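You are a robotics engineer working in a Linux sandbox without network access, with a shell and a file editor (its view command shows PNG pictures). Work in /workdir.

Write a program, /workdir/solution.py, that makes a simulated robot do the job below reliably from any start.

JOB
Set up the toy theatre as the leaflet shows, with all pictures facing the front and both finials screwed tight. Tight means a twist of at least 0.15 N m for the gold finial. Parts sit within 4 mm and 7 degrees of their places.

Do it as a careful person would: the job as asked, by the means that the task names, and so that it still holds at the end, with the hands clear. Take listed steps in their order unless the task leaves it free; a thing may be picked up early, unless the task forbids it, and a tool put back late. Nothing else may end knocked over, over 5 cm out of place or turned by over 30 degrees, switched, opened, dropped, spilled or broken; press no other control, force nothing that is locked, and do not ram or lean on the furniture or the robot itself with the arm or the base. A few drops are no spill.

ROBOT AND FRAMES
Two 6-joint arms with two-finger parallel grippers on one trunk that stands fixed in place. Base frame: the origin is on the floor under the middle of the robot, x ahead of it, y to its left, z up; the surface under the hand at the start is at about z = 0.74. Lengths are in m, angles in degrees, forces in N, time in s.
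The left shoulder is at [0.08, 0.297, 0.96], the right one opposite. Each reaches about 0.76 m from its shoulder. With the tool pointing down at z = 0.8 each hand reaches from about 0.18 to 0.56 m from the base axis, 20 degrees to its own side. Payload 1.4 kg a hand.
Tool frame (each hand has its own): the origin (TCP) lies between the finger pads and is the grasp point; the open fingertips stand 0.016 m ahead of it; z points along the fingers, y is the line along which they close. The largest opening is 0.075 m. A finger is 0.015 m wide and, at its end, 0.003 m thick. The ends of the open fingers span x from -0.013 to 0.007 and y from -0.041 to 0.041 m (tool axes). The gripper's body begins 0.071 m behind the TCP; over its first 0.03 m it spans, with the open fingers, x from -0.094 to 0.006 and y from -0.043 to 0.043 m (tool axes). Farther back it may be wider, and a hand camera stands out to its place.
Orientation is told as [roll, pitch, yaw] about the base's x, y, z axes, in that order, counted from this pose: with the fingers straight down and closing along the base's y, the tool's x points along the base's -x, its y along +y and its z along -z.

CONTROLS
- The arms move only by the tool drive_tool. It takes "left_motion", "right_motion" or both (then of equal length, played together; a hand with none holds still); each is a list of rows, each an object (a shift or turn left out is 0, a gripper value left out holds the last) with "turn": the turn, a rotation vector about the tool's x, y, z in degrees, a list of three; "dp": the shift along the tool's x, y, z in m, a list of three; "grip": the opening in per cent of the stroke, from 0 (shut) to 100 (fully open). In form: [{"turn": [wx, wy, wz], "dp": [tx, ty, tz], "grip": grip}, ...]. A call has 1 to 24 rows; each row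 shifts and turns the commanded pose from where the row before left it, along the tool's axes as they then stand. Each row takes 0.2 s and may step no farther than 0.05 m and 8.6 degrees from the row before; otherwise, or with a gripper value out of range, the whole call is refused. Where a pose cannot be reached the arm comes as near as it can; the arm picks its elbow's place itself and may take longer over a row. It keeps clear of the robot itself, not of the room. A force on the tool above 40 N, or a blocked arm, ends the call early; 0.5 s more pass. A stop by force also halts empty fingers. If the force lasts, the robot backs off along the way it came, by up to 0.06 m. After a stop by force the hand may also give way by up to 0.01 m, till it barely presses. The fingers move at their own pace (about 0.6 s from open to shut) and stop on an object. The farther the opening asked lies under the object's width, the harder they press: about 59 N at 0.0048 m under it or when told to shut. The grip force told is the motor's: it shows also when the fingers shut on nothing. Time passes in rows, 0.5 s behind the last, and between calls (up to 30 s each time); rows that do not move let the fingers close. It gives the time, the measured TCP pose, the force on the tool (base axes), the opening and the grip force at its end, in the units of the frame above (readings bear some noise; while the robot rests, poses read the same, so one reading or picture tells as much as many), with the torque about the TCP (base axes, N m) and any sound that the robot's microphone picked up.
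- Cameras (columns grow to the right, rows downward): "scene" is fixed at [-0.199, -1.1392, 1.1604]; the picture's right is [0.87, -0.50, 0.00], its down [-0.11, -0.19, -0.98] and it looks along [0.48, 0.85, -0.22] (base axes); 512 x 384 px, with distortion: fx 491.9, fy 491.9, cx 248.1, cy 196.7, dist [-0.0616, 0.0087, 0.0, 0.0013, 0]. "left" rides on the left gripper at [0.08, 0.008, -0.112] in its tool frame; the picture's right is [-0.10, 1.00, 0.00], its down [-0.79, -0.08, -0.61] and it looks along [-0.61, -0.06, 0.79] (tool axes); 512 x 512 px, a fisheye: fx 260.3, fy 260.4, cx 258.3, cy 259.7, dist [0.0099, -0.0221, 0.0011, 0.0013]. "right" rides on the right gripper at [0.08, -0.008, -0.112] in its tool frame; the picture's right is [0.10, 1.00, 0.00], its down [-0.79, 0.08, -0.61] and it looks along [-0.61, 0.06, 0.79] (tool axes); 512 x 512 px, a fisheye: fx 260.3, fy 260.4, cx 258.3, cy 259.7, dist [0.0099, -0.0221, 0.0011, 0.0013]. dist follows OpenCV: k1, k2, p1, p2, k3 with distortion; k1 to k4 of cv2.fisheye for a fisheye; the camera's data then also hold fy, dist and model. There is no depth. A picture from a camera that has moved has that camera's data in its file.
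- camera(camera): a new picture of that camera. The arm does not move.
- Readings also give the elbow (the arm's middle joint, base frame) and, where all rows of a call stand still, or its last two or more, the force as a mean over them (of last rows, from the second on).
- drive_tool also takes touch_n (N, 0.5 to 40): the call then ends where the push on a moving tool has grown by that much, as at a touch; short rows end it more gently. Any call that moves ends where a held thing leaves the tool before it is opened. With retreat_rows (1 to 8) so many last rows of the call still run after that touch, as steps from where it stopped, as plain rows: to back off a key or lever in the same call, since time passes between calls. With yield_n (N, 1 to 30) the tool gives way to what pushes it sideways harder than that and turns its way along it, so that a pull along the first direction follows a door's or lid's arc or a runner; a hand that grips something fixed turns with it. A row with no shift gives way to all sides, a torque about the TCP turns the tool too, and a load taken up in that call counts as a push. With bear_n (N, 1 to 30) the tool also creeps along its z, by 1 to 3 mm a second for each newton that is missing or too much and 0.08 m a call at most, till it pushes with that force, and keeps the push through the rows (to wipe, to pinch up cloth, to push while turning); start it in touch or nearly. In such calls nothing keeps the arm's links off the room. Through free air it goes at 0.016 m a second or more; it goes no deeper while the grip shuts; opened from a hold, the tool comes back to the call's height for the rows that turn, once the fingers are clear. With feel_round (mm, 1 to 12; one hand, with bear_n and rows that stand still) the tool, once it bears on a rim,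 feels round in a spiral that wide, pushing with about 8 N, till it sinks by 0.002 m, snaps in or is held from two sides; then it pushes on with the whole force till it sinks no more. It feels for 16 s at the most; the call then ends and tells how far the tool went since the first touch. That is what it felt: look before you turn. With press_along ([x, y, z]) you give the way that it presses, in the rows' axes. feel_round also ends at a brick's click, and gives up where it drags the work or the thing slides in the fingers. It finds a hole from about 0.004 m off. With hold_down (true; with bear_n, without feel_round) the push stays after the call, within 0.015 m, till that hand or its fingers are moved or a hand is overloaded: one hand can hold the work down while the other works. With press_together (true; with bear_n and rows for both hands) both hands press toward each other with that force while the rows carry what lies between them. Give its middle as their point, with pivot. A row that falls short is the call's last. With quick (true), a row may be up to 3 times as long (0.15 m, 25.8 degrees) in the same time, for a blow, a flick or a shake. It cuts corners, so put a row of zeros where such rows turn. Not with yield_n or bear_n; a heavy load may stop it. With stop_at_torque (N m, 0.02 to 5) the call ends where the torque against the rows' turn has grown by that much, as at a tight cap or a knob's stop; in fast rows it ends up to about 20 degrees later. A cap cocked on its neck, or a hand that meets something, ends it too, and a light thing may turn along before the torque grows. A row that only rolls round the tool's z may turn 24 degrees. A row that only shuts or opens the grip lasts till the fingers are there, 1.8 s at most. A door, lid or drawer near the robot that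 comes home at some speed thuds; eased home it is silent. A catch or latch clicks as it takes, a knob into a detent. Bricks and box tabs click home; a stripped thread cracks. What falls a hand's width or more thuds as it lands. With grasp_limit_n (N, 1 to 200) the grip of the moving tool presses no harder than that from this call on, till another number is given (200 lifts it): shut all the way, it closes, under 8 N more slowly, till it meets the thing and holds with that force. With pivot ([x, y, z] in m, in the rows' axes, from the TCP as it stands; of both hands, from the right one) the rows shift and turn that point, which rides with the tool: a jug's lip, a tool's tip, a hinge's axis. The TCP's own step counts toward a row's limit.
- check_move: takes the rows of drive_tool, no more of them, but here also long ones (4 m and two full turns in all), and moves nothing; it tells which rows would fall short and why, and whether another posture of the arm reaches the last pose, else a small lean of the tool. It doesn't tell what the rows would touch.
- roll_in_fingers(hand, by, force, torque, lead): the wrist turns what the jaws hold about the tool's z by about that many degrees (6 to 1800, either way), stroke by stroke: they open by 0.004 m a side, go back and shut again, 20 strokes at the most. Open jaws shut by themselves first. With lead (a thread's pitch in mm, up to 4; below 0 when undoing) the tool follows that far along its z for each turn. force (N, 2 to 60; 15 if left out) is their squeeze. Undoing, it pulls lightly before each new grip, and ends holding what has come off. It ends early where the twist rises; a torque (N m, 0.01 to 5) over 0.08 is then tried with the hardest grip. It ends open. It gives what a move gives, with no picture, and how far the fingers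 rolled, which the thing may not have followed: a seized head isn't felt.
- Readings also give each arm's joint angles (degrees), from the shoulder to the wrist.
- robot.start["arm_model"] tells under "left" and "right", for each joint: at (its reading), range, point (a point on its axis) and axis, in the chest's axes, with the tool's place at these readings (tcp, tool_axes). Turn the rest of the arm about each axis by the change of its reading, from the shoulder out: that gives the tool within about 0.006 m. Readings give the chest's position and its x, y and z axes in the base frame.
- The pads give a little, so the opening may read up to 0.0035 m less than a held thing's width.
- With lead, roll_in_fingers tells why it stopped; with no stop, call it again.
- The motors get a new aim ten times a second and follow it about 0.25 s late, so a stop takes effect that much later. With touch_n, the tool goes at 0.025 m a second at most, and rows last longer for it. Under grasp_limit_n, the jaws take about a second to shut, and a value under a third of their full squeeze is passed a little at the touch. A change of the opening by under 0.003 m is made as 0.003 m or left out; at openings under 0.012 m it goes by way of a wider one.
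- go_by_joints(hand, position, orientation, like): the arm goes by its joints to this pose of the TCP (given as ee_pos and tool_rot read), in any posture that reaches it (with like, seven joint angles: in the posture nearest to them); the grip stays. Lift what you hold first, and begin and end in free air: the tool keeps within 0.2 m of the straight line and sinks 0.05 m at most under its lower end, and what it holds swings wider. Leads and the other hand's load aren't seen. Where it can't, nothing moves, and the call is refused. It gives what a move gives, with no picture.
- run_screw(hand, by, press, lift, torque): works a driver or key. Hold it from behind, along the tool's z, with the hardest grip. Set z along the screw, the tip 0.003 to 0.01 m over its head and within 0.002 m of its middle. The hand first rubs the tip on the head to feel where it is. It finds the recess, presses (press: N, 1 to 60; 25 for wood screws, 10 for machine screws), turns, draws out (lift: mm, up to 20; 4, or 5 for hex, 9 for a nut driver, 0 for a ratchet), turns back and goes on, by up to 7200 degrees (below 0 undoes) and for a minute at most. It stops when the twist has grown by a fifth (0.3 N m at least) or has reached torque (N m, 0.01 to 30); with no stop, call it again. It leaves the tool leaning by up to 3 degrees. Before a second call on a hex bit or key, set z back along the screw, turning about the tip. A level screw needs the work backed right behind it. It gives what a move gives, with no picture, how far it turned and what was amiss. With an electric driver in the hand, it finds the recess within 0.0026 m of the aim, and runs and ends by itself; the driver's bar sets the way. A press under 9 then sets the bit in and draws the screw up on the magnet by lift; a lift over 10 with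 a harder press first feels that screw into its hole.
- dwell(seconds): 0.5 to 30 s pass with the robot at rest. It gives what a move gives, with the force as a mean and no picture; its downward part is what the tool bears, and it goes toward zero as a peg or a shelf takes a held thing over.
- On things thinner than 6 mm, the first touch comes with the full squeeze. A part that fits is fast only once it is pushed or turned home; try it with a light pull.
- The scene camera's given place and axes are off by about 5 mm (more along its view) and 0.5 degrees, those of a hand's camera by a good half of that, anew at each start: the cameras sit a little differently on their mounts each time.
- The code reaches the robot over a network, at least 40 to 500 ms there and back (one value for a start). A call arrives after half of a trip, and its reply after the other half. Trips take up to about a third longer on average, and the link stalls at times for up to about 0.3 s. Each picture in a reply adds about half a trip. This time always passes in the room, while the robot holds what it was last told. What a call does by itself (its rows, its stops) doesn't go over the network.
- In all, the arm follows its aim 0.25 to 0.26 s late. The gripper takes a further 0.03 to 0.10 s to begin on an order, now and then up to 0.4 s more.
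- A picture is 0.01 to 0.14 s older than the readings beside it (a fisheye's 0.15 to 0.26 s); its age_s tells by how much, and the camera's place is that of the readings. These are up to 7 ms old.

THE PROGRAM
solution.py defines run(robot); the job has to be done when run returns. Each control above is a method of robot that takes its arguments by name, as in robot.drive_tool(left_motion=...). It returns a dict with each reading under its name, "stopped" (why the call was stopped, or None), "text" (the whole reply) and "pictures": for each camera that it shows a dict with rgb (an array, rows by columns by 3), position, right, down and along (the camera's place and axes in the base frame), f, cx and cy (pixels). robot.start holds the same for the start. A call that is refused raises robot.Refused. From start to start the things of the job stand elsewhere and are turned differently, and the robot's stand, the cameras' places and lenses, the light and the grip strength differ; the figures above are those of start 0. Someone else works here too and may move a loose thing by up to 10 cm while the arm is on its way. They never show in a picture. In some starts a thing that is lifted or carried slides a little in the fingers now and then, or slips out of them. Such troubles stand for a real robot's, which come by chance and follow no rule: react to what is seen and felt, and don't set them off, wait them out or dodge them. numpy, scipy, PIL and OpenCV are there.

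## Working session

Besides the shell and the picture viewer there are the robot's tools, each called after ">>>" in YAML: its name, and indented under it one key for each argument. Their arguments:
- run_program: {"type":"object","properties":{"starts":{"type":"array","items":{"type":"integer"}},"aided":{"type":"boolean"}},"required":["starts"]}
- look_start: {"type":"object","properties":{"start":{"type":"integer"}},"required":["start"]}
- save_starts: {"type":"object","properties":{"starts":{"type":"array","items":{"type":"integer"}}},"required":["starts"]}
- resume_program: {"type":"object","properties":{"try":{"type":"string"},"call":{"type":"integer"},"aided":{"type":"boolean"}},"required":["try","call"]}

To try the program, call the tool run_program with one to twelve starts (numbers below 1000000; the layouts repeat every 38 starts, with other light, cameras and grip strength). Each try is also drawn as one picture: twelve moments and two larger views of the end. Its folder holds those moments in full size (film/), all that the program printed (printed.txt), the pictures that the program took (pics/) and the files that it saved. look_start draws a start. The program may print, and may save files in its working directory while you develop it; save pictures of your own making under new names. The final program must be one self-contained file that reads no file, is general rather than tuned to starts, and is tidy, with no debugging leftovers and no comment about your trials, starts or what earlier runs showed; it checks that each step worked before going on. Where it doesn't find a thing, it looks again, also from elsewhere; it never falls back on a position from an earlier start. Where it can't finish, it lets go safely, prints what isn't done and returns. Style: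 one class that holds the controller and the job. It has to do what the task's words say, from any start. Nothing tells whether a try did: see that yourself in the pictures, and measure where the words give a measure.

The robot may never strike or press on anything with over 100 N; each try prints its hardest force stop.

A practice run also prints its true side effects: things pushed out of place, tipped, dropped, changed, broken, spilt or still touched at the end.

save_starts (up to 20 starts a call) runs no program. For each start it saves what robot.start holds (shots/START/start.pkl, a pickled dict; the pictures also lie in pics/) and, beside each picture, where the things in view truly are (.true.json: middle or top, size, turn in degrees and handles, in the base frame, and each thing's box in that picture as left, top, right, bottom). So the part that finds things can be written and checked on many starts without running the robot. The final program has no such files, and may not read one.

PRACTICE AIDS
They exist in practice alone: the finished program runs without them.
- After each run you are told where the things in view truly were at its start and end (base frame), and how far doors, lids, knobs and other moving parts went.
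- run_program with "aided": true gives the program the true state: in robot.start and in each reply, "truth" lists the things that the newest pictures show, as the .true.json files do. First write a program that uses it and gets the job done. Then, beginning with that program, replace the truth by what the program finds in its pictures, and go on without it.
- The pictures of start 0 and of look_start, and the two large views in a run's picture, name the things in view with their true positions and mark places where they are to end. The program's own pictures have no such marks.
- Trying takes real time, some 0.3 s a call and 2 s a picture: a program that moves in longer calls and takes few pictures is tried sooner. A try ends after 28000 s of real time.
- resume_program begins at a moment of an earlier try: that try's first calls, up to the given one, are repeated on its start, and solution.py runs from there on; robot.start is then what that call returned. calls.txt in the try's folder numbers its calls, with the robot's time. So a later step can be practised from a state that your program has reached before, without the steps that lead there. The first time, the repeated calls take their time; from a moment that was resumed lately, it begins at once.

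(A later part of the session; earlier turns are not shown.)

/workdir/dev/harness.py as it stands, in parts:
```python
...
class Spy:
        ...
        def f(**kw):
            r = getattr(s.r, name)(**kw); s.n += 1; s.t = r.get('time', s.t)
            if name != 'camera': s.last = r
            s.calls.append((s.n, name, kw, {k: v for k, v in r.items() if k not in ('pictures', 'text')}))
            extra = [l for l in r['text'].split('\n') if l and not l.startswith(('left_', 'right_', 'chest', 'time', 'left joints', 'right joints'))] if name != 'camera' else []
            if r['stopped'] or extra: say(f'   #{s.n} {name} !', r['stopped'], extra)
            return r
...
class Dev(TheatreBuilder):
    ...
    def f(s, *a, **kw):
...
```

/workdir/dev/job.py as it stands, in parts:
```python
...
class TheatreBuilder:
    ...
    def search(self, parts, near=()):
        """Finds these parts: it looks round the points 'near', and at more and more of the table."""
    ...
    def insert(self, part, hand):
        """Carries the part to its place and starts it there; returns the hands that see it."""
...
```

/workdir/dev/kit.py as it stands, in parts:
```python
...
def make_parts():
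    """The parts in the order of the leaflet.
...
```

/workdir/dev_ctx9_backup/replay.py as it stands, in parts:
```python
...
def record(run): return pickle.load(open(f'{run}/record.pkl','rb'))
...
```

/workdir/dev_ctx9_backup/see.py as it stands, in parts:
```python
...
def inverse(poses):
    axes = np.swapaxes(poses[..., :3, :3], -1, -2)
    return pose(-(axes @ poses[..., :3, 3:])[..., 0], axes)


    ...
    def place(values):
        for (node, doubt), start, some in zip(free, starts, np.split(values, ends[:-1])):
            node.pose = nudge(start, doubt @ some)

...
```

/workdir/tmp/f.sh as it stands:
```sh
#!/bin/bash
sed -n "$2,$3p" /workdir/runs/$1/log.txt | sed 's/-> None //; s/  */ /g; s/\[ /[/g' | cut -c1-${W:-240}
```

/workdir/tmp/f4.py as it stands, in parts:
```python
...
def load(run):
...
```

View /workdir/runs/032_start40/film.png

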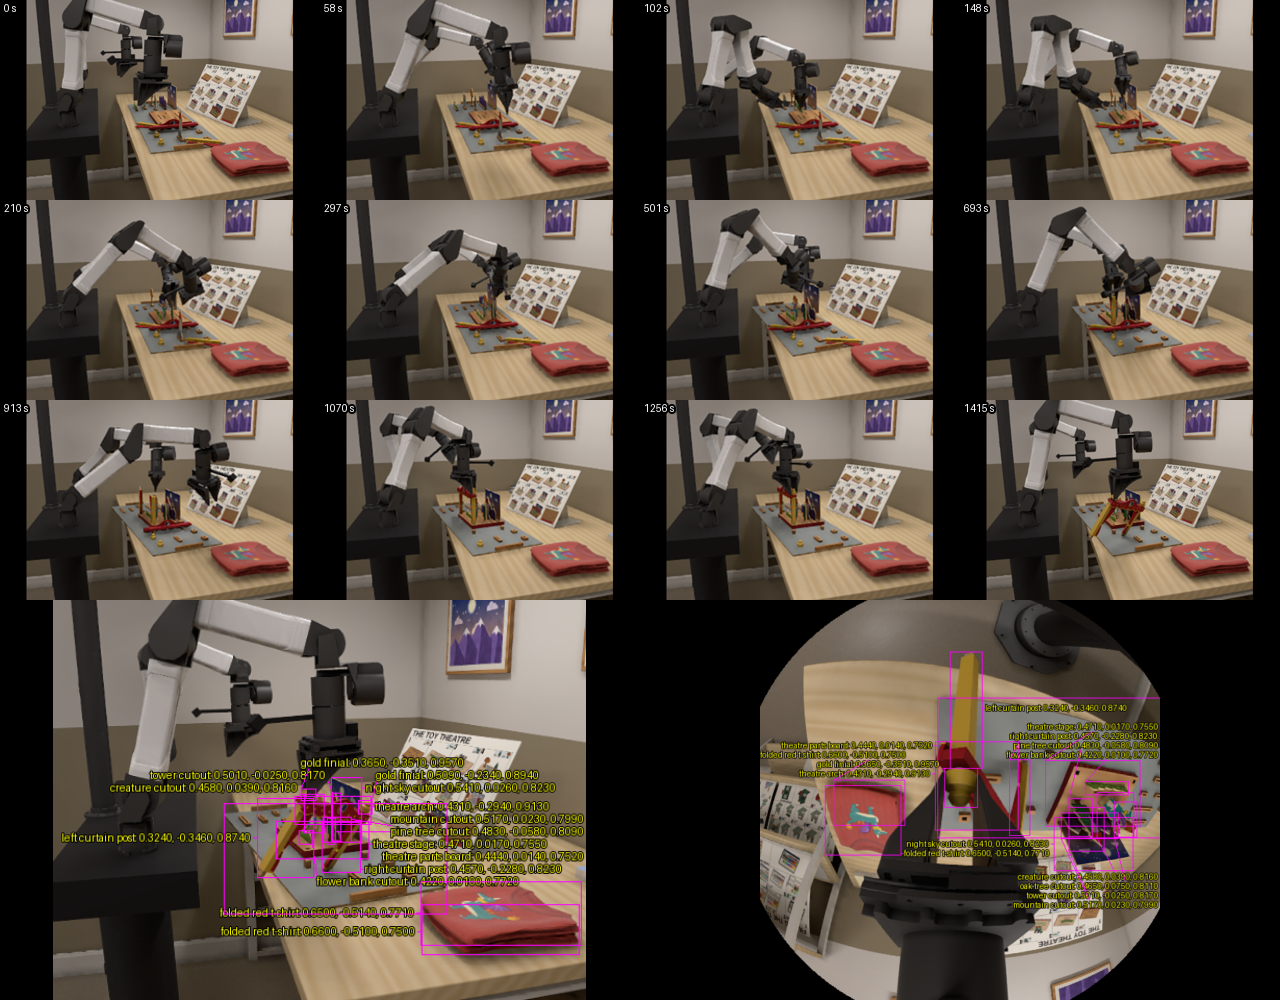

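```bash
cd /workdir && W=200 tmp/f.sh 032_start40 1002 1066 | grep -v "align ok" ; echo; W=260 tmp/f.sh 032_start40 1040 1058 | grep "align"
```

```text
== checkpoint 653 left finial t=1258.8
#653 > install left finial
 #653 plan left finial 4.5 r24 1s
 #653 > take left finial thing
 #654 < set_opening right 0.038 1.7s F[0.3 0. 1.7] w39.3
 #656 < travel right [311.7 -300.1 796. ] -> True 5.0s F[-1.1 -1.1 0.4] w39.3 err[-0.4 0.3 -0.2 0.1 0.6 0.5]
 seen 0.96 col 0.45 sh 0.86
 #658 < move right [314.9 -310.1 766.9] 1.7s F[-0.3 1.5 1.5] w39.3 err[-1.4 -0.6 -1.3 -0. -0.1 0.1]
 seen 0.96 col 0.19 sh 0.80
 #660 < set_opening right 0 2.1s F[0.3 0.8 1.4] w22.3
 #660 < take 12.7s 
 #661 < move right [312.9 -311.2 794.4] 3.7s F[1.2 1. -1.1] w22.3 err[1.6 -0.7 0.5 -0. 0.2 -0. ]
 #661 > insert left finial right
 #661 > park left
 #662 < travel left [270. 360. 970.] -> True 3.9s F[-3.6 -0.1 -1.6] w0.0 err[-3.1 -2.1 -1. -0.2 -0.1 0.2]
 #662 < park -> True 3.9s 
 #663 < travel right [359.1 92.4 964.8] -> True 8.2s F[2.9 1.7 1.3] w22.3 err[0.7 -0.8 0.4 0.1 -0.1 -0.5]
 seen 0.88 col 0.45 sh 0.58 miss [2.5 -4.1 38.7 2.5 -4.1 38.7] tilt [-0.1 -0.2 -0.8]
 #664 > stand_by left finial right array
 #664 > aim left array 0.19 0.6109 [[0.3 -0. 1. ]] [[array,array],[array,array],[array,array],[array,array]]
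 #665 < travel left [414.5 202. 982.4] -> True 5.2s F[-2.7 -0.2 -0.6] w0.0 err[-3.8 2.9 -1.9 0.7 0.1 0.5]
 #665 < aim -> True 6.5s 
 #665 < stand_by -> [right,left] 6.5s 
 seen 0.88 col 0.35 sh 0.73 miss [1.9 -4.3 39.4 1.9 -4.3 39.4] tilt [-0.1 -0.2 -0.8]
 #667 > peck left finial right [right,left]
 #668 < move right [359.5 92.7 941.6] 0.004 3.9s F[-1. -1.1 0.5] w22.3 err[-0.4 0.3 -1.9 0.1 0.1 0.3]
 seen 0.89 col 0.34 sh 0.67 miss [-0.5 0.2 14.2 -0.5 0.2 14.2] tilt [0. 0.1 0.3]
 #671 < move right [359.3 92.6 931.1] 0.002 4.5s F[1.6 1.6 2.8] w22.3 err[0.7 0.2 2.3 0.1 -0. 0.1]
 seen 0.89 col 0.33 sh 0.70 miss [-0.1 -0.1 7.7 -0.1 -0.1 7.7] tilt [0. -0. 0.3]
 #674 < move right [359.8 93. 941.5] 0.004 5.6s F[-0.8 -1.3 -1.8] w22.3 err[-0.7 -0.5 -5.9 -0.4 0.2 0.1]
 seen 0.88 col 0.35 sh 0.71 miss [0. -0.2 9.5 0. -0.2 9.5] tilt [-0.4 0.2 -0.1]
 #677 < move right [359.5 92.4 931.1] 0.002 5.2s F[1.2 1.8 1.1] w22.3 err[-0.2 -0.6 2.3 0.1 -0.1 0.1]
 seen 0.90 col 0.32 sh 0.72 miss [-0.1 -0.3 7.5 -0.1 -0.3 7.5] tilt [0. -0.1 0.2]
 #679 < peck 32.0s 
 #679 < insert -> [right,left] 54.6s 
 #679 > screw left finial right [right,left]
 #680 sweep 6 False J6 59 Tz -0.33 F [-2.7 -2.4 0.2] err [-0.3 1.1 5.7]
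 #681 sweep 20 False J6 -62 Tz 0.06 F [-2. -3.8 0.8] err [-0.4 0.7 5.4]
 seen 0.88 col 0.25 sh 0.64 miss [0.6 -0.9 7.3 0.6 -0.9 7.3] tilt [0.7 0.1 -89.8]
 #684 sweep 21 False J6 62 Tz -0.04 F [-2.5 -1.2 0.4] err [-1. 2.2 7.8]
 #685 sweep 20 False J6 -62 Tz 0.08 F [-2.3 -3.6 1. ] err [-0. -0.1 7.4]
 seen 0.88 col 0.25 sh 0.61 miss [0.9 -0.6 7.2 0.9 -0.6 7.2] tilt [0.4 -0.4 -89.3]
 #688 sweep 21 False J6 61 Tz 0.01 F [-2.3 -2.5 0.8] err [-0.4 2.1 7.9]
 #689 sweep 20 False J6 -62 Tz 0.03 F [-0.5 -1.9 1.1] err [-0.3 -1.1 7.4]
 seen 0.88 col 0.23 sh 0.71 miss [1.1 -0.8 7.2 1.1 -0.8 7.2] tilt [0.3 -0.5 -89.9]
#691 !! screw: the left finial doesn't catch the thread
== checkpoint 691 RECOVER t=1339.1
#692 < move left [413.1 220.2 1006.4] 6.0s F[-1.2 0.2 -0.6] w0.0 err[-2.8 1.7 -1.3 0.1 0.3 0. ]
#693 < move right [357.1 100.7 962.6] 5.7s F[-1.5 -1.6 -1.7] w22.8 err[-0.7 -0.5 -2.1 0.1 0.5 -0.4]
#693 > install left finial
 #693 plan left finial 3.7 r24 0s
 #693 > insert left finial right
 #694 < travel right [361.4 91.8 964.7] -> True 10.4s F[0.6 0.5 -2.3] w22.8 err[-4.7 -1.9 -7.3 -1.3 1.4 -0.7]
 #695 align BAD 0.2s [(1094, 0.5)] {'stage': (117, 0.19), 'left finial': (52, 0.54), 'left post': (100, 0.3), 'arch': (120, 0.09)} r[0. 0. 0. 0. 0. 0.] pt[0. 0. 0. 0. 0. 0.] pt[0. 0. 0. 0. 0. 0.] pt[0

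 #679 align ok 0.4s [(1006, 0.83), (1383, 0.93)] {'stage': (307, 0.85), 'left finial': (100, 0.72), 'left post': (204, 0.74), 'arch': (147, 0.91)} r[0.2 0.4 0. -0. 0.1 0. ] l[-0. -0. -0. 0. 0. 0.] pt[0.1 0.3 -0.2 -0. 0. -0. ] pt[-0. -0. 0. 0.2 -0.1 0.1] pt[-0.
 #683 align ok 0.5s [(1719, 0.79), (1332, 0.92)] {'stage': (503, 0.84), 'left finial': (75, 0.64), 'left post': (300, 0.71), 'arch': (196, 0.68)} r[-1.8 -1.9 1.2 0.3 0. 0.1] l[0.4 -0.2 0. 0. 0. 0. ] st[0. -0.3 0. 0. 0. -0.1] pt[0.3 0.6 0.3 -0. -0. -0. ] pt[0.1
 #687 align ok 0.5s [(1716, 0.8), (1318, 0.92)] {'stage': (512, 0.83), 'left finial': (71, 0.61), 'left post': (286, 0.79), 'arch': (195, 0.68)} r[-1.1 -1.9 0.9 0.3 0.1 0.1] l[-0. -0. -0. 0. -0. -0.] pt[0.1 0.2 -0.2 -0. 0. -0. ] pt[0.1 0. -0. -0.1 0.2 -0.2] pt
 #691 align ok 0.5s [(1688, 0.8), (1308, 0.91)] {'stage': (507, 0.82), 'left finial': (70, 0.71), 'left post': (292, 0.71), 'arch': (197, 0.68)} r[-1.2 -1.7 0.9 0.2 -0. 0. ] l[0. -0.1 0. 0. 0. -0. ] pt[0.1 -0. -0.1 -0. 0. -0. ] pt[0.1 0. -0. 0.1 0.3 -0.2] pt[0
```

```bash
cd /workdir && W=170 tmp/f.sh 032_start66 929 1102 | grep -v "align ok" | grep -v "< move" ; cat tmp/crop.py
```

```text
== checkpoint 592 left finial t=1022.3
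#592 > install left finial
 #592 plan left finial 3.8 l24 1s
 #592 > take left finial thing
 #593 < set_opening left 0.038 1.5s F[0. 0. -0.1] w38.0
 #593 > park right
 #594 < travel right [270. -360. 970.] -> True 2.8s F[1.1 1. -0.6] w35.7 err[0.9 0.1 -0.2 0. 0. 0.5]
 #594 < park -> True 2.8s 
 #595 < travel left [251.7 -241.5 796.4] -> True 2.2s F[-1.9 6.8 0.8] w38.0 err[-2.2 3.5 1.5 0.1 0.9 0.7]
 seen 0.93 col 0.32 sh 0.84
 seen 0.93 col 0.17 sh 0.77
 #599 < set_opening left 0 1.1s F[-0.6 2.5 1.3] w22.8
 #599 < take 10.7s 
 #600 > insert left finial left
 #601 < travel left [322.9 123.1 966.5] -> True 5.1s F[2. -1.4 1.4] w22.8 err[-0.9 -1.1 -0.4 -0.4 0.3 -0.5]
 seen 0.91 col 0.39 sh 0.68 miss [-0.2 -4.6 37.9 -0.2 -4.6 37.9] tilt [-0.6 0.5 -1.7]
 #602 > stand_by left finial left array
 #603 < set_opening right 0 1.6s F[0.3 -0.8 0.1] w0.0
 #603 > aim right array 0.19 0.6109 [[0.2 0.1 1. ]] [[array,array],[array,array],[array,array],[array,array]]
 #604 < travel right [369.9 -24.3 995.8] -> True 5.4s F[-3.2 -0.7 -1.3] w0.0 err[1.3 -3. -1.6 -0.1 -0.2 -0.4]
 #604 < aim -> True 6.7s 
 #604 < stand_by -> [left,right] 8.3s 
 seen 0.91 col 0.36 sh 0.71 miss [-1.9 -3.2 39.6 -1.9 -3.2 39.6] tilt [-0.6 0.6 -1.2]
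 #606 > peck left finial left [left,right]
 seen 0.91 col 0.29 sh 0.73 miss [-0.6 1.5 14.3 -0.6 1.5 14.3] tilt [0.5 0.6 0.2]
 seen 0.90 col 0.28 sh 0.73 miss [-0.5 1. 10.9 -0.5 1. 10.9] tilt [-0. -0.8 0.3]
 seen 0.91 col 0.31 sh 0.73 miss [0.9 0.8 13.6 0.9 0.8 13.6] tilt [0.2 0.7 -0.1]
 seen 0.90 col 0.29 sh 0.71 miss [1.9 0.4 11. 1.9 0.4 11. ] tilt [-0.3 -0.7 0.3]
 seen 0.88 col 0.33 sh 0.78 miss [0.4 0.7 14.5 0.4 0.7 14.5] tilt [-0.1 0.5 0.2]
 seen 0.91 col 0.30 sh 0.71 miss [0.6 -0. 7.7 0.6 -0. 7.7] tilt [0. 0.1 0. ]
 seen 0.88 col 0.30 sh 0.74 miss [-1.3 -0.3 16.4 -1.3 -0.3 16.4] tilt [-0.4 -0.1 0.4]
 seen 0.88 col 0.29 sh 0.70 miss [-0.8 -0.2 10.9 -0.8 -0.2 10.9] tilt [-0. -1. -0.1]
 seen 0.89 col 0.30 sh 0.70 miss [1. 1.4 14.1 1. 1.4 14.1] tilt [0.1 0.7 -0. ]
 seen 0.89 col 0.29 sh 0.68 miss [1.7 1.2 11. 1.7 1.2 11. ] tilt [-0.6 -0.6 0.6]
 seen 0.90 col 0.29 sh 0.73 miss [-0.2 3.2 13.8 -0.2 3.2 13.8] tilt [0.5 0.7 0.3]
 seen 0.88 col 0.31 sh 0.70 miss [0.3 -0.3 7.9 0.3 -0.3 7.9] tilt [0.3 0.3 0.1]
 seen 0.91 col 0.30 sh 0.72 miss [-0.5 -0.6 10.7 -0.5 -0.6 10.7] tilt [-0.1 0.7 -0. ]
 seen 0.91 col 0.28 sh 0.74 miss [0.1 -0.1 7.9 0.1 -0.1 7.9] tilt [-0.3 0.1 0.3]
 seen 0.90 col 0.32 sh 0.73 miss [-4. -1.7 14.2 -4. -1.7 14.2] tilt [-0.5 0.4 0. ]
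 seen 0.89 col 0.31 sh 0.68 miss [-3. -1.1 10.9 -3. -1.1 10.9] tilt [-0.1 -0.6 0. ]
 seen 0.88 col 0.30 sh 0.75 miss [0.4 0.4 13. 0.4 0.4 13. ] tilt [0.4 1. 0. ]
 seen 0.90 col 0.29 sh 0.73 miss [0.2 0.1 7.7 0.2 0.1 7.7] tilt [-0.2 0.2 0.2]
 seen 0.89 col 0.29 sh 0.71 miss [-0.7 -0.6 11.3 -0.7 -0.6 11.3] tilt [-0.3 0.6 0.3]
 seen 0.90 col 0.27 sh 0.69 miss [-0. -0.4 7.8 -0. -0.4 7.8] tilt [-0.4 0.2 0.5]
 seen 0.88 col 0.32 sh 0.76 miss [-5. -0.4 13.6 -5. -0.4 13.6] tilt [-0.3 0.8 -0.2]
 seen 0.88 col 0.31 sh 0.73 miss [-1.6 -1.2 11. -1.6 -1.2 11. ] tilt [-0.2 -1.1 0.2]
 seen 0.90 col 0.27 sh 0.75 miss [2.1 0.3 12.8 2.1 0.3 12.8] tilt [0.3 0.8 0.3]
 seen 0.91 col 0.28 sh 0.76 miss [2.4 0.7 10.9 2.4 0.7 10.9] tilt [-0.5 -0.9 -0. ]
 seen 0.90 col 0.29 sh 0.70 miss [-1.3 3.3 13.6 -1.3 3.3 13.6] tilt [0.3 0.5 0.2]
 seen 0.90 col 0.30 sh 0.77 miss [0.8 0.2 7.7 0.8 0.2 7.7] tilt [0.1 -0.8 0.5]
 seen 0.89 col 0.30 sh 0.76 miss [-3.4 -0.5 11. -3.4 -0.5 11. ] tilt [-0.1 1. -0.1]
 seen 0.89 col 0.28 sh 0.76 miss [0.6 -0.2 8.1 0.6 -0.2 8.1] tilt [0. 0. -0.2]
 seen 0.88 col 0.29 sh 0.72 miss [-0. 0.6 16. -0. 0.6 16. ] tilt [0.2 0.6 0.4]
 seen 0.92 col 0.30 sh 0.74 miss [-0.8 1.6 10.8 -0.8 1.6 10.8] tilt [-0.2 -0.8 0.1]
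 seen 0.90 col 0.30 sh 0.78 miss [-0.4 0.3 14.1 -0.4 0.3 14.1] tilt [0.3 0.9 -0.2]
 seen 0.90 col 0.29 sh 0.76 miss [0.3 -0.3 7.8 0.3 -0.3 7.8] tilt [-0.1 0.3 0.4]
 seen 0.89 col 0.29 sh 0.77 miss [-0.3 -0.5 10.6 -0.3 -0.5 10.6] tilt [-0.2 0.6 0.4]
 seen 0.89 col 0.31 sh 0.72 miss [0.3 -0.5 7.7 0.3 -0.5 7.7] tilt [-0.1 0.4 -0.3]
 seen 0.87 col 0.31 sh 0.75 miss [-0.9 -0.6 10.7 -0.9 -0.6 10.7] tilt [-0.3 0.4 0.2]
 seen 0.89 col 0.30 sh 0.71 miss [-0.1 -0.2 7.7 -0.1 -0.2 7.7] tilt [-0.4 0.1 0.4]
 seen 0.90 col 0.30 sh 0.74 miss [-1. -0.6 11.1 -1. -0.6 11.1] tilt [-0.5 0.4 0.5]
 seen 0.90 col 0.28 sh 0.72 miss [-0.2 -0.8 8.7 -0.2 -0.8 8.7] tilt [-0.2 0.3 -0.2]
 seen 0.88 col 0.29 sh 0.74 miss [-1.1 -0.7 12.2 -1.1 -0.7 12.2] tilt [-0.3 0.5 1. ]
 seen 0.91 col 0.29 sh 0.70 miss [-0.3 -0.7 8.6 -0.3 -0.7 8.6] tilt [-0.3 0.2 -0. ]
 seen 0.89 col 0.29 sh 0.72 miss [-1.4 -0.7 12.2 -1.4 -0.7 12.2] tilt [-0.3 0.4 0.5]
 seen 0.90 col 0.26 sh 0.68 miss [0.1 -0.7 7.8 0.1 -0.7 7.8] tilt [-0.3 0.2 0.4]
 seen 0.86 col 0.27 sh 0.73 miss [-1.2 -0.8 12.4 -1.2 -0.8 12.4] tilt [-0.3 0.5 0.4]
 seen 0.90 col 0.27 sh 0.69 miss [-0.2 -0.8 8.5 -0.2 -0.8 8.5] tilt [-0.1 0.5 -0.5]
#738 !! peck: the left finial doesn't go in
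== checkpoint 738 RECOVER t=1169.7
#740 > install left finial
 #740 plan left finial inf 1s
 #740 > put_away left finial
 #740 > set_down left [259.2 170.8 746. ]
 #741 drive_tool ! stopped in row 22 (left hand): the force on the tool passed its limit at 54 N (the readings are from after the stop); the commanded pose is now the mea
#741 !! travel: stopped in row 22 (left hand): the force on the tool passed its limit at 54 N (the readings are from after the stop); the commanded pose is now the measur
== checkpoint 741 RECOVER t=1180.8
 #742 drive_tool ! None ['stops so far: 1, the hardest at 54 N']
"""crop.py out RUN part size n... : crops (raw | overlay) round a part in pictures"""
import sys,pickle,glob; sys.path.insert(0,'/workdir/dev')
from off import *
import __main__; __main__.Thing=Thing
out,run,name,size=sys.argv[1:5]; size=int(size)
L,C=pickle.load(open(f'/workdir/runs/{run}/record.pkl','rb')); d=state(run); tiles=[]
for n in map(int,sys.argv[5:]):
    l=[x for x in L if x['n']==n][-1]; h=d.left if l['hand']=='left' else d.right
    v=d.optics[h.name]; h.tool.pose=l['tool']; h.eye.pose=l['eye']; v.eye=h.eye
    P=l['poses'].get(name,l['poses']['stage']); mid=d.P[name].model.middle if name in d.P else 0*Z
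    c=(project(v,apply(P,mid[None]))[0]*2).astype(int).clip(size,1024-size)
    im=cv2.imread(f'/workdir/runs/{run}/ov/{n:03d}_{h.name}.jpg')[c[1]-size:c[1]+size,c[0]-size:c[0]+size]
    im=cv2.resize(im,(400,400),interpolation=cv2.INTER_CUBIC); cv2.putText(im,f'{n} {h.name}',(5,20),0,0.6,(0,255,255),2); tiles.append(im)
while len(tiles)%4: tiles.append(0*tiles[0])
cv2.imwrite(out,np.vstack([np.hstack(tiles[k:k+4]) for k in range(0,len(tiles),4)]))
```

```bash
cd /workdir && cat > tmp/u1.py <<'EOF'
# finial heights at pecks, relative to stage, post, arch
import sys,pickle,re; sys.path.insert(0,'/workdir/dev')
from off import *
import __main__; __main__.Thing=Thing
P={p.name:p for p in make_parts()}
for run in sys.argv[1:]:
    L,C=pickle.load(open(f'runs/{run}/record.pkl','rb')); byn={l['n']:l for l in L}
    t=open(f'runs/{run}/log.txt').read().split('\n'); name=None; out=[]; low=False
    for l in t:
        m=re.search(r'> (peck|screw) (\w+) finial',l)
        if m:
            if m.group(1)=='peck': print(run,m.group(2)); k=0
            name=m.group(2); mode=m.group(1); cnt=0
        if '< screw' in l or '!!' in l: name=None
        if name and '< move' in l: low='0.002' in l
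        m=re.search(r'#(\d+) align ok',l)
        if m and name and (low or mode=='screw'):
            cnt+=1
            if cnt>(5 if mode=='peck' else 1): continue
            Q=byn[int(m.group(1))]['poses']; S=inverse(Q['stage']); f=P[name+' finial']
            z=(S@Q[f.name])[:3,3]-f.place[:3,3]
            rel=[(S@Q[b.name]@inverse(b.place)@f.place)[:3,3]-f.place[:3,3] for b in f.bearers]
            print('  ',mode,m.group(1),'finial',z*1e3,'post',rel[0]*1e3,'arch',rel[1]*1e3)
EOF
python tmp/u1.py 032_start61 032_start55 032_start66 032_start40 031_start75 031_start67 031_start50 2>&1 | cut -c1-150
```

```text
032_start61 right
   peck 375 finial [-0.5  1.5  6.6] post [-0.4  1.2 -0.1] arch [-1.   0.2 -0.3]
   screw 380 finial [-0.4 -1.6  5.6] post [-0.5  1.2 -0.1] arch [ 0.2  0.  -0. ]
032_start61 left
   peck 502 finial [ 1.  -2.3  9.8] post [ 0.1  0.  -0.2] arch [-0.1 -0.9  0.7]
   peck 508 finial [-0.  -1.   6.5] post [-0.6  0.2 -0.2] arch [-0.4 -1.1  1.3]
   screw 512 finial [-0.5 -1.5  6.3] post [-0.4 -2.2 -0.2] arch [-0.9 -0.7 -0.2]
032_start55 right
   peck 458 finial [0.1 1.1 6.3] post [-0.   0.3 -0.4] arch [ 0.  -0.4  0. ]
   screw 463 finial [-0.7  0.1  3.6] post [ 0.8  0.6 -0.4] arch [-0.1  0.6  0.4]
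032_start55 left
   peck 578 finial [-0.3 -1.9  6.6] post [ 0.1 -2.4  0.3] arch [-0.9 -0.4  0.8]
   screw 582 finial [-0.8 -1.3  6.3] post [-0.8 -1.7  0.3] arch [-0.1 -0.1 -0.4]
032_start66 right
   peck 466 finial [-0.9  1.7 10.3] post [-1.   3.3  0.1] arch [-0.3 -0.4  0.5]
   peck 472 finial [-0.2  1.1 10. ] post [-0.1  3.7  0.2] arch [ 0.9 -0.3  0.3]
   peck 478 finial [0.  1.8 9.8] post [-1.1  3.5  0.2] arch [-0.3 -0.4  0.2]
   peck 484 finial [0.3 1.3 9.8] post [-0.8  3.6  0.2] arch [ 0.3 -0.8  0.4]
   peck 490 finial [-0.9  0.8  6.9] post [-1.8  3.9  0.2] arch [-1.6 -0.3  0.3]
   screw 495 finial [ 0.3 -1.   6. ] post [-0.9  4.2  0.2] arch [ 0.4 -0.5  1. ]
032_start66 left
   peck 612 finial [ 2.2 -0.5 10.9] post [ 2.7 -2.1 -0.5] arch [ 2.7 -1.   0.2]
   peck 618 finial [ 3.9 -1.1 11. ] post [ 2.  -2.1 -0.5] arch [ 2.1 -1.   0.1]
   peck 624 finial [-0.1 -0.9  7.7] post [-0.7 -0.8 -0.5] arch [-0.7 -0.8 -0.2]
   peck 630 finial [ 2.2 -1.3 10.9] post [ 2.9 -1.4 -0.4] arch [ 3.  -0.9  0.4]
   peck 636 finial [ 2.5  0.3 11. ] post [ 0.9 -1.  -0.4] arch [ 0.7 -0.8 -0. ]
032_start40 right
   peck 556 finial [-0.  -1.2  7.4] post [-0.5 -0.8 -0.5] arch [ 0.4 -0.2 -0.1]
   screw 561 finial [ 0.1 -1.4  5.8] post [ 0.2 -0.9 -0.5] arch [ 0.8 -0.7  0. ]
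032_start40 left
   peck 673 finial [-0.  -0.4  7.7] post [ 0.9 -1.3 -0.3] arch [-0.8  0.7 -0.5]
   peck 679 finial [-0.6 -1.   7.5] post [ 0.3 -2.2 -0.3] arch [-1.2  0.7 -0.2]
   screw 683 finial [ 1.1 -1.2  7.3] post [ 0.7 -0.6 -0.3] arch [ 0.3 -0.  -0.3]
031_start75 right
   peck 657 finial [2.7 2.7 8.3] post [-0.6  1.1  0. ] arch [0.6 0.1 0.1]
   peck 663 finial [ 2.4  3.7 14.1] post [-0.6  1.1  0. ] arch [0.6 0.1 0.1]
   peck 669 finial [ 1.3  2.  10.2] post [-0.5  1.5  0.1] arch [0.6 0.1 0.1]
   peck 675 finial [ 1.1  2.4 10. ] post [-0.7  1.4  0.1] arch [0.6 0.1 0.1]
   peck 681 finial [-0.3  0.9 10. ] post [-0.6  1.4  0.2] arch [0.6 0.1 0.1]
031_start75 right
   peck 772 finial [4.3 1.1 9.4] post [-0.4 -0.3  0.5] arch [0.6 0.1 0.1]
   peck 778 finial [ 1.9 -0.4 10.6] post [-0.1 -0.3  0.6] arch [0.6 0.1 0.1]
   peck 784 finial [1.3 1.1 7.8] post [-0.4  0.3  0.6] arch [0.6 0.1 0.1]
   peck 790 finial [ 2.1  1.5 11.3] post [-0.6  0.9  0.6] arch [0.6 0.1 0.1]
   peck 796 finial [-1.1  1.8 10.7] post [-0.6  1.1  0.6] arch [0.6 0.1 0.1]
031_start75 right
   peck 881 finial [-0.1  0.4  7.8] post [-1.4  1.9  0.8] arch [0.6 0.1 0.1]
   peck 885 finial [-2.4  2.5  6.6] post [-3.5  4.1  0.7] arch [0.6 0.1 0.1]
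   screw 889 finial [-1.   1.5  5.3] post [-3.3  4.2  0.7] arch [0.6 0.1 0.1]
031_start75 left
   peck 1075 finial [1.9 1.8 9.5] post [-0.4 -0.  -0.5] arch [ 1.   0.1 -0. ]
   peck 1081 finial [-1.   1.   8.8] post [-0.  -0.3 -0.4] arch [ 1.   0.1 -0. ]
   peck 1087 finial [-0.7  1.4  6.2] post [-0.  -0.8 -0.4] arch [ 1.   0.1 -0. ]
   screw 1092 finial [-0.  -0.1  7.1] post [ 0.5 -1.4 -0.4] arch [ 1.   0.1 -0. ]
031_start67 right
   peck 498 finial [-0.3  1.   5.6] post [-0.5 -0.5  0.4] arch [-0.7  0.8  0.6]
   screw 505 finial [-0.1  0.   6.1] post [ 0.4 -0.8  0.5] arch [-0.7  0.8  0.6]
031_start67 left
   peck 612 finial [2.9 2.4 9.1] post [-0.3 -1.1 -0.2] arch [-0.2  0.8  0.2]
   peck 618 finial [-0.5 -0.1  8.6] post [-0.7 -1.  -0.2] arch [-0.2  0.8  0.2]
   peck 624 finial [1.  0.5 9.2] post [-0.4 -0.7 -0.2] arch [-0.2  0.8  0.2]
   peck 630 finial [0.8 0.4 9.2] post [-0.5 -0.7 -0.1] arch [-0.2  0.8  0.2]
   peck 636 finial [-0.7 -0.5  8.1] post [-0.8 -0.7 -0.1] arch [-0.2  0.8  0.2]
   screw 673 finial [ 0.3  2.8 10. ] post [-0.5 -0.8 -0.1] arch [-0.2  0.8  0.2]
031_start50 right
   peck 1329 finial [ 5.5  2.2 10.4] post [ 2.6  2.3 -0.6] arch [0.8 0.4 0.2]
   peck 1335 finial [3.2 1.7 9.6] post [ 0.2  1.6 -0.6] arch [0.8 0.4 0.2]
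   peck 1341 finial [0.8 2.9 9.6] post [-0.1  1.4 -0.5] arch [0.8 0.4 0.2]
   peck 1347 finial [ 2.4  3.5 10.3] post [ 0.7  1.7 -0.5] arch [0.8 0.4 0.2]
   peck 1353 finial [-1.6  1.   7.1] post [-1.9  1.5 -0.4] arch [0.8 0.4 0.2]
   screw 1358 finial [-0.1  1.   7.2] post [-1.1  2.1 -0.4] arch [0.8 0.4 0.2]
031_start50 right
   peck 1507 finial [-1.9  9.2  4.6] post [ 2.8  7.8 -0.5] arch [0.8 0.4 0.2]
   screw 1512 finial [1.3 8.4 3.4] post [ 4.2  8.1 -0.6] arch [0.8 0.4 0.2]
```

```bash
cd /workdir && W=230 tmp/f.sh 032_start66 486 560; echo ......; W=250 tmp/f.sh 032_start66 688 740
```

```text
== checkpoint 293 left post t=422.0
#293 > install left post
 #293 plan left post 8.2 r41 l16 r16 2s
 #293 > make_way left post 8.243
 #293 > shelve left post 6.243
 #293 > shelf left post
 #293 plan left post 3.1 l16 r16 2s
 #293 plan left post 3.2 l16 r16 2s
 #293 plan left post 3.4 l16 r16 1s
 #293 plan left post 3.1 l16 r16 2s
 #293 < shelf -> [7.232,thing,[273.2 168.8 754. ]] 8.5s 
 #293 < shelve -> False 8.5s 
 #293 plan left post 5.7 r16 l16 r16 1s
 #293 plan left post 8.2 r41 l16 r16 1s
 #293 plan left post 8.2 r41 l16 r16 1s
 #293 plan left post 8.3 r41 l16 r16 3s
 #293 plan left post 8.3 r41 l16 r16 3s
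 #293 plan left post 6.4 r16 l16 r16 2s
 #293 plan left post 6.2 r16 l16 r16 2s
 #293 plan left post 5.3 r16 l16 r16 2s
 #293 plan left post 5.2 r16 l16 r16 3s
 #293 < make_way -> False 27.0s 
 #293 > take left post thing
 #294 < set_opening right 0.0546 19.7s F[0. -0.2 0. ] w54.3
 #295 < travel right [517.5 -255.6 795.1] -> True 2.7s F[-4.1 -0.5 -0.2] w54.3 err[-1.5 2.2 1.7 0.2 0.1 0.3]
 #296 align ok 0.1s [(527, 0.79)] {'stage': (0, 0.0), 'left post': (175, 0.87)} r[-0.4 0.5 0.2 -0.5 0.1 0.1] pt[0.4 -0.4 -0.5 -0.2 0. -3. ]
 seen 0.95 col 0.53 sh 0.87
 #297 < move right [523.6 -261.7 766. ] 2.5s F[0.2 0.9 1.9] w54.3 err[-0.4 0.4 0.5 -0.3 0.2 0.1]
 #298 align ok 0.1s [(407, 0.82)] {'stage': (0, 0.0), 'left post': (160, 0.92)} r[0.8 1.6 -0.2 -0.4 -0.1 -0.1] pt[0.3 -0.4 -1.1 0.1 -0.2 -1.2]
 seen 0.96 col 0.43 sh 0.92
 #299 < move right [523.7 -263.1 765.6] 3.5s F[1.5 1.4 0.5] w54.3 err[0.1 2.2 2.1 0.2 -0.2 0.2]
 #300 < set_opening right 0 3.3s F[-0.8 0.4 0.4] w41.4
 #300 < take 33.4s 
 #301 drive_tool ! stopped in row 19 (right hand): the held thing left the tool; the commanded pose is now the measured one ['heard: thud', 'stopped in row 19 (right hand): the held thing left the tool; the commanded pose is now t
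#301 !! move: stopped in row 19 (right hand): the held thing left the tool; the commanded pose is now the measured one
== checkpoint 301 RECOVER t=465.5
#302 < move left [348.8 -67.6 988.9] 1.4s F[-2.4 1.7 -2. ] w25.1 err[-0.3 0.9 -1.5 0. 0.1 0.2]
#303 < move right [513.8 -258.4 895.6] 1.4s F[1. -0.5 -0.4] w0.0 err[0.3 -0.3 -0.9 -0. -0.1 0.1]
#303 > search [left post,arch,right finial,left finial] [[0.6 -0.3 0.9]]
 #303 > scan [29.76,249.8] [-431.4,-211.4] []
 #303 > aim right array 0.3 1.134 []
 #304 < travel right [504.8 -310.9 927.7] -> True 1.3s F[-1.5 -0.2 -0.4] w0.0 err[-0.9 0.5 1.3 -0.1 -0.3 -0. ]
 #304 < aim -> True 1.4s 
 #305 align ok 0.1s [(288, 0.81)] {'stage': (0, 0.0)} r[-0.3 1.3 1. -0.2 -0.1 0.1]
 #305 < scan -> [thing] 2.1s 
 #305 > scan [-190,60] [-420,-160] [thing]
 #305 > aim right array 0.3 1.134 [[0.4 -0.3 1. ]]
 #306 < travel right [362.7 -349.4 912.4] -> True 3.4s F[1.1 -0.3 -0.1] w0.0 err[0.6 -0.5 -0.5 -0.3 0.1 0.1]
 #306 < aim -> True 3.6s 
 #307 align ok 0.2s [(617, 0.77)] {'stage': (54, 0.98)} r[-2.1 -1.5 0.5 0.3 -0. 0. ]
 #307 < scan -> [thing] 4.6s 
 #307 > scan [-20,190] [-420,-160] [thing,thing]
 #307 > aim right array 0.3 1.134 [[0.4 -0.3 1. ],[0.4 -0.5 1. ]]
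 #308 < travel right [548.3 -302.1 928.8] -> True 1.9s F[-6.6 0.2 -2.1] w0.0 err[-2. -1.7 0.6 0.1 0.2 -0.1]
 #308 < aim -> True 2.0s 
 #309 align ok 0.1s [(601, 0.82)] {'stage': (42, 0.98)} r[0.4 0.6 0.5 0. -0.1 0. ]
 #309 < scan -> [thing] 3.2s 
 #309 > scan [-200,150] [-200,100] [thing,thing,thing]
 #310 < set_opening left 0 1.0s F[-1.4 2.2 -1.5] w0.0
 #310 > aim left array 0.3 1.134 [[0.4 -0.3 1. ],[0.4 -0.5 1. ],[0.6 -0.4 1. ]]
 #311 < travel left [402.8 41.3 910. ] -> True 2.4s F[1.7 -1.8 0.6] w0.0 err[-0.7 0.6 -1.9 0.4 0.5 0.1]
 #311 < aim -> True 3.4s 
 #312 align ok 0.1s [(668, 0.78)] {'stage': (318, 0.68)} l[-1. -0.4 -0.2 0.1 0.2 -0.2]
 #312 < scan -> [thing] 5.4s 
 #312 locate 4 views 26s left post [173.2 -281.1 -11.3] arch [-25.1 -170.1 10.3] right finial [-115.5 -285.8 -3. ] left finial [-120.3 -233.4 -2.5]
#312 < search 41.6s 
#312 > install left post
 #312 plan left post 7.2 r41 l16 r16 1s
 #312 > make_way left post 7.179
 #312 > shelve left post 5.179
 #312 > shelf left post
 #312 plan left post 4.8 l23 r16 1s
 #312 plan left post 4.8 l23 r16 1s
 #312 plan left post 4.9 l28 r16 1s
 #312 plan left post 4.8 l23 r16 1s
......
== checkpoint 381 arch t=640.6
#381 > install arch
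 #381 plan arch 0.5 r24 1s
 #381 > take arch thing
 #382 < set_opening right 0.038 1.1s F[0.6 1.4 -0.2] w37.6
 #384 < travel right [322. -146.4 841. ] -> True 4.0s F[3.5 1.6 0.5] w37.6 err[0.8 -0.5 1.6 -0.3 -0.1 0.3]
 #385 align ok 0.4s [(1342, 0.88)] {'stage': (301, 0.92), 'arch': (217, 0.9), 'left post': (34, 0.68), 'right post': (278, 0.88)} r[-1.1 -0.3 -1. 0.3 0.1 0.2] pt[0.1 -0.3 0.3 0.2 -1.2 -0.2] pt[-0.1 0. 0. -0.2 -0.5 -0. ] pt[0.1 0.1 -0.1 -0.5 0.6 0. ]
 seen 0.94 col 0.65 sh 0.90
 #386 < move right [324.7 -145.2 821.4] 1.1s F[0.6 -1. 0.7] w37.6 err[-1. -0.6 -2.2 -0.1 0.1 0.1]
 #387 align ok 0.4s [(1183, 0.9)] {'stage': (267, 0.93), 'arch': (217, 0.93), 'left post': (0, 0.0), 'right post': (284, 0.92)} r[0.4 0.7 -0.1 -0.1 0. 0.1] pt[0. -0.3 0.4 -0.2 -0.4 -0. ] pt[-0. -0. -0. -0. -0. -0.] pt[0.1 0.1 0.1 -0.4 0.5 0.2]
 seen 0.94 col 0.55 sh 0.93
 #388 < move right [328.4 -145.5 797.2] 1.1s F[-1.6 -0.5 0.2] w37.6 err[-1.8 -0.8 -2.6 -0.2 0.4 -0.1]
 #389 align ok 0.3s [(1065, 0.88)] {'stage': (246, 0.97), 'arch': (199, 0.91), 'left post': (0, 0.0), 'right post': (253, 0.9)} r[0.4 1.2 -0.9 -0.1 -0.1 -0.2] pt[-0.4 0.1 -0.5 0.2 0.5 -0. ] pt[-0. -0. -0. -0. -0. -0.] pt[0.1 0.1 0. -0.1 0.1 0.2]
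 seen 0.95 col 0.49 sh 0.91
 #390 < move right [330.7 -145.7 781.8] 0.9s F[-0.3 0.3 0.8] w37.6 err[-1. 0.1 -1.2 -0.1 -0.1 0.1]
 #391 align ok 0.2s [(935, 0.87)] {'stage': (220, 0.96), 'arch': (179, 0.92), 'left post': (0, 0.0), 'right post': (216, 0.88)} r[0.1 0.3 0.6 -0. -0.1 0. ] pt[-0.3 0.1 0.2 0.4 0.3 -0. ] pt[0. 0. 0. 0. 0. 0.] pt[0.1 0.1 -0. -0.1 0.1 0.1]
 seen 0.95 col 0.49 sh 0.92
 #392 < move right [330.7 -145.5 781.8] 0.8s F[0.1 0.4 -0.8] w37.6 err[-1. 0.3 -0. -0. 0. 0. ]
 #393 < set_opening right 0 0.9s F[0.6 0.3 0.2] w23.2
 #393 < take 14.1s 
 #394 < move right [329.9 -145.2 841.9] 3.1s F[-0.9 0.7 -1.7] w23.2 err[-0.7 -0.9 -1.3 -0.2 0.3 -0. ]
 #394 > insert arch right
 #395 < travel right [319.8 3.8 972.7] -> True 11.8s F[0.4 -0.6 0.1] w23.2 err[2.3 -3.5 1.1 -0.2 -0.3 -0.6]
 #396 align BAD 0.3s [(809, 0.75)] {'stage': (194, 0.36), 'arch': (162, 0.85), 'left post': (0, 0.0), 'right post': (24, 0.46)} r[0. 0. 0. 0. 0. 0.] pt[0. 0. 0. 0. 0. 0.] pt[0. 0. 0. 0. 0. 0.] pt[0. 0. 0. 0. 0. 0.]
 #397 align BAD 0.2s [(820, 0.75)] {'stage': (195, 0.36), 'arch': (163, 0.87), 'left post': (0, 0.0), 'right post': (23, 0.52)} r[0. 0. 0. 0. 0. 0.] pt[0. 0. 0. 0. 0. 0.] pt[0. 0. 0. 0. 0. 0.] pt[0. 0. 0. 0. 0. 0.]
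 #398 align BAD 0.3s [(821, 0.76)] {'stage': (194, 0.36), 'arch': (162, 0.86), 'left post': (0, 0.0), 'right post': (23, 0.43)} r[0. 0. 0. 0. 0. 0.] pt[0. 0. 0. 0. 0. 0.] pt[0. 0. 0. 0. 0. 0.] pt[0. 0. 0. 0. 0. 0.]
 #399 align BAD 0.4s [(821, 0.76)] {'stage': (196, 0.35), 'arch': (163, 0.86), 'left post': (0, 0.0), 'right post': (24, 0.5)} r[0. 0. 0. 0. 0. 0.] pt[0. 0. 0. 0. 0. 0.] pt[0. 0. 0. 0. 0. 0.] pt[0. 0. 0. 0. 0. 0.]
 #400 align BAD 0.3s [(823, 0.76)] {'stage': (195, 0.35), 'arch': (165, 0.86), 'left post': (0, 0.0), 'right post': (24, 0.46)} r[0. 0. 0. 0. 0. 0.] pt[0. 0. 0. 0. 0. 0.] pt[0. 0. 0. 0. 0. 0.] pt[0. 0. 0. 0. 0. 0.]
 #401 align BAD 0.3s [(820, 0.76)] {'stage': (196, 0.37), 'arch': (165, 0.85), 'left post': (0, 0.0), 'right post': (23, 0.48)} r[0. 0. 0. 0. 0. 0.] pt[0. 0. 0. 0. 0. 0.] pt[0. 0. 0. 0. 0. 0.] pt[0. 0. 0. 0. 0. 0.]
 #402 align BAD 0.3s [(820, 0.75)] {'stage': (194, 0.35), 'arch': (164, 0.85), 'left post': (0, 0.0), 'right post': (24, 0.5)} r[0. 0. 0. 0. 0. 0.] pt[0. 0. 0. 0. 0. 0.] pt[0. 0. 0. 0. 0. 0.] pt[0. 0. 0. 0. 0. 0.]
 #403 align BAD 0.3s [(817, 0.76)] {'stage': (193, 0.36), 'arch': (164, 0.86), 'left post': (0, 0.0), 'right post': (23, 0.48)} r[0. 0. 0. 0. 0. 0.] pt[0. 0. 0. 0. 0. 0.] pt[0. 0. 0. 0. 0. 0.] pt[0. 0. 0. 0. 0. 0.]
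#403 !! insert: the arch isn't seen where it should be
== checkpoint 403 RECOVER t=670.1
#404 < move left [350. 224.4 894.8] 2.2s F[-0.2 -0.2 -0.8] w0.0 err[-1.4 -0.3 -0. 0.1 0.4 -0. ]
#405 < move right [322. 0.4 1003.7] 1.6s F[-0.8 -1.4 -1.5] w23.2 err[-1. -1.2 -2.6 -0.2 0.1 0.1]
#405 > install arch
 #405 plan arch 0.2 r24 0s
 #405 > insert arch right
 #406 < travel right [319.8 3.8 972.7] -> True 1.3s F[0.7 1.4 1.4] w23.2 err[1.2 -1.9 -0.9 -0.7 0.1 -0.2]
 #407 align ok 0.3s [(794, 0.78)] {'stage': (174, 0.4), 'arch': (163, 0.86), 'left post': (0, 0.0), 'right post': (22, 0.5)} r[0.8 -0.6 -0.6 0. 0.3 0.1] pt[0. -0. -0. -0.1 0.1 -0.2] pt[-0. -0. -0. -0. -0. -0.] pt[-0. -0. -0. 0.1 -0.8 -0. ]
 seen 0.93 col 0.52 sh 0.86
 #407 > stand_by arch right array
 #407 > aim left array 0.19 0.6109 [[0.3 -0.1 1.1]] [[array,array]]
 #408 < travel left [312.6 154.7 1064.1] -> True 3.6s F[2.1 2. 0.4] w0.0 err[-1.1 -0.3 -3.2 0. 0.6 -0.1]
 #408 < aim -> True 5.0s 
 #408 < stand_by -> [right,left] 5.0s 
 #410 align ok 0.4s [(766, 0.79), (1568, 0.9)] {'stage': (432, 0.7), 'arch': (331, 0.82), 'left post': (172, 0.95), 'right post': (216, 0.85)} r[0. -0. 0.1 -0. -0. 0. ] l[-0.2 0.3 -0.7 0.2 -0.1 0.2] st[-0. -0.4 0. 0. 0. -0. ] pt[-0. -0. -0.5 -0.4 -0.
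 seen 0.93 col 0.48 sh 0.82
 #411 < move right [317.8 1.9 946.9] 2.4s F[0.1 -0.4 0. ] w23.2 err[-1.2 -0.1 -0.5 0. 0.2 -0.1]
 #413 align ok 0.5s [(796, 0.73), (1406, 0.91)] {'stage': (464, 0.66), 'arch': (302, 0.79), 'left post': (148, 0.94), 'right post': (184, 0.89)} r[0.1 -0.3 0.1 0.1 0. -0.1] l[0.1 -0.1 -0. -0. -0. -0. ] pt[0.1 0.1 0.2 0.2 -0.2 -0.1] pt[0. 0.1 -0. -0.1
 seen 0.93 col 0.48 sh 0.79 miss [-0.7 0. 30.6 -1.1 0. 30.1] tilt [0.1 -0.1 -0.1]
 #413 > peck arch right [right,left]
 #414 < move right [317.9 1.5 939.9] 0.004 2.1s F[-0.4 -0.9 -0.1] w23.2 err[-0.5 -0.7 -2.8 -0.2 0.4 0.1]
```

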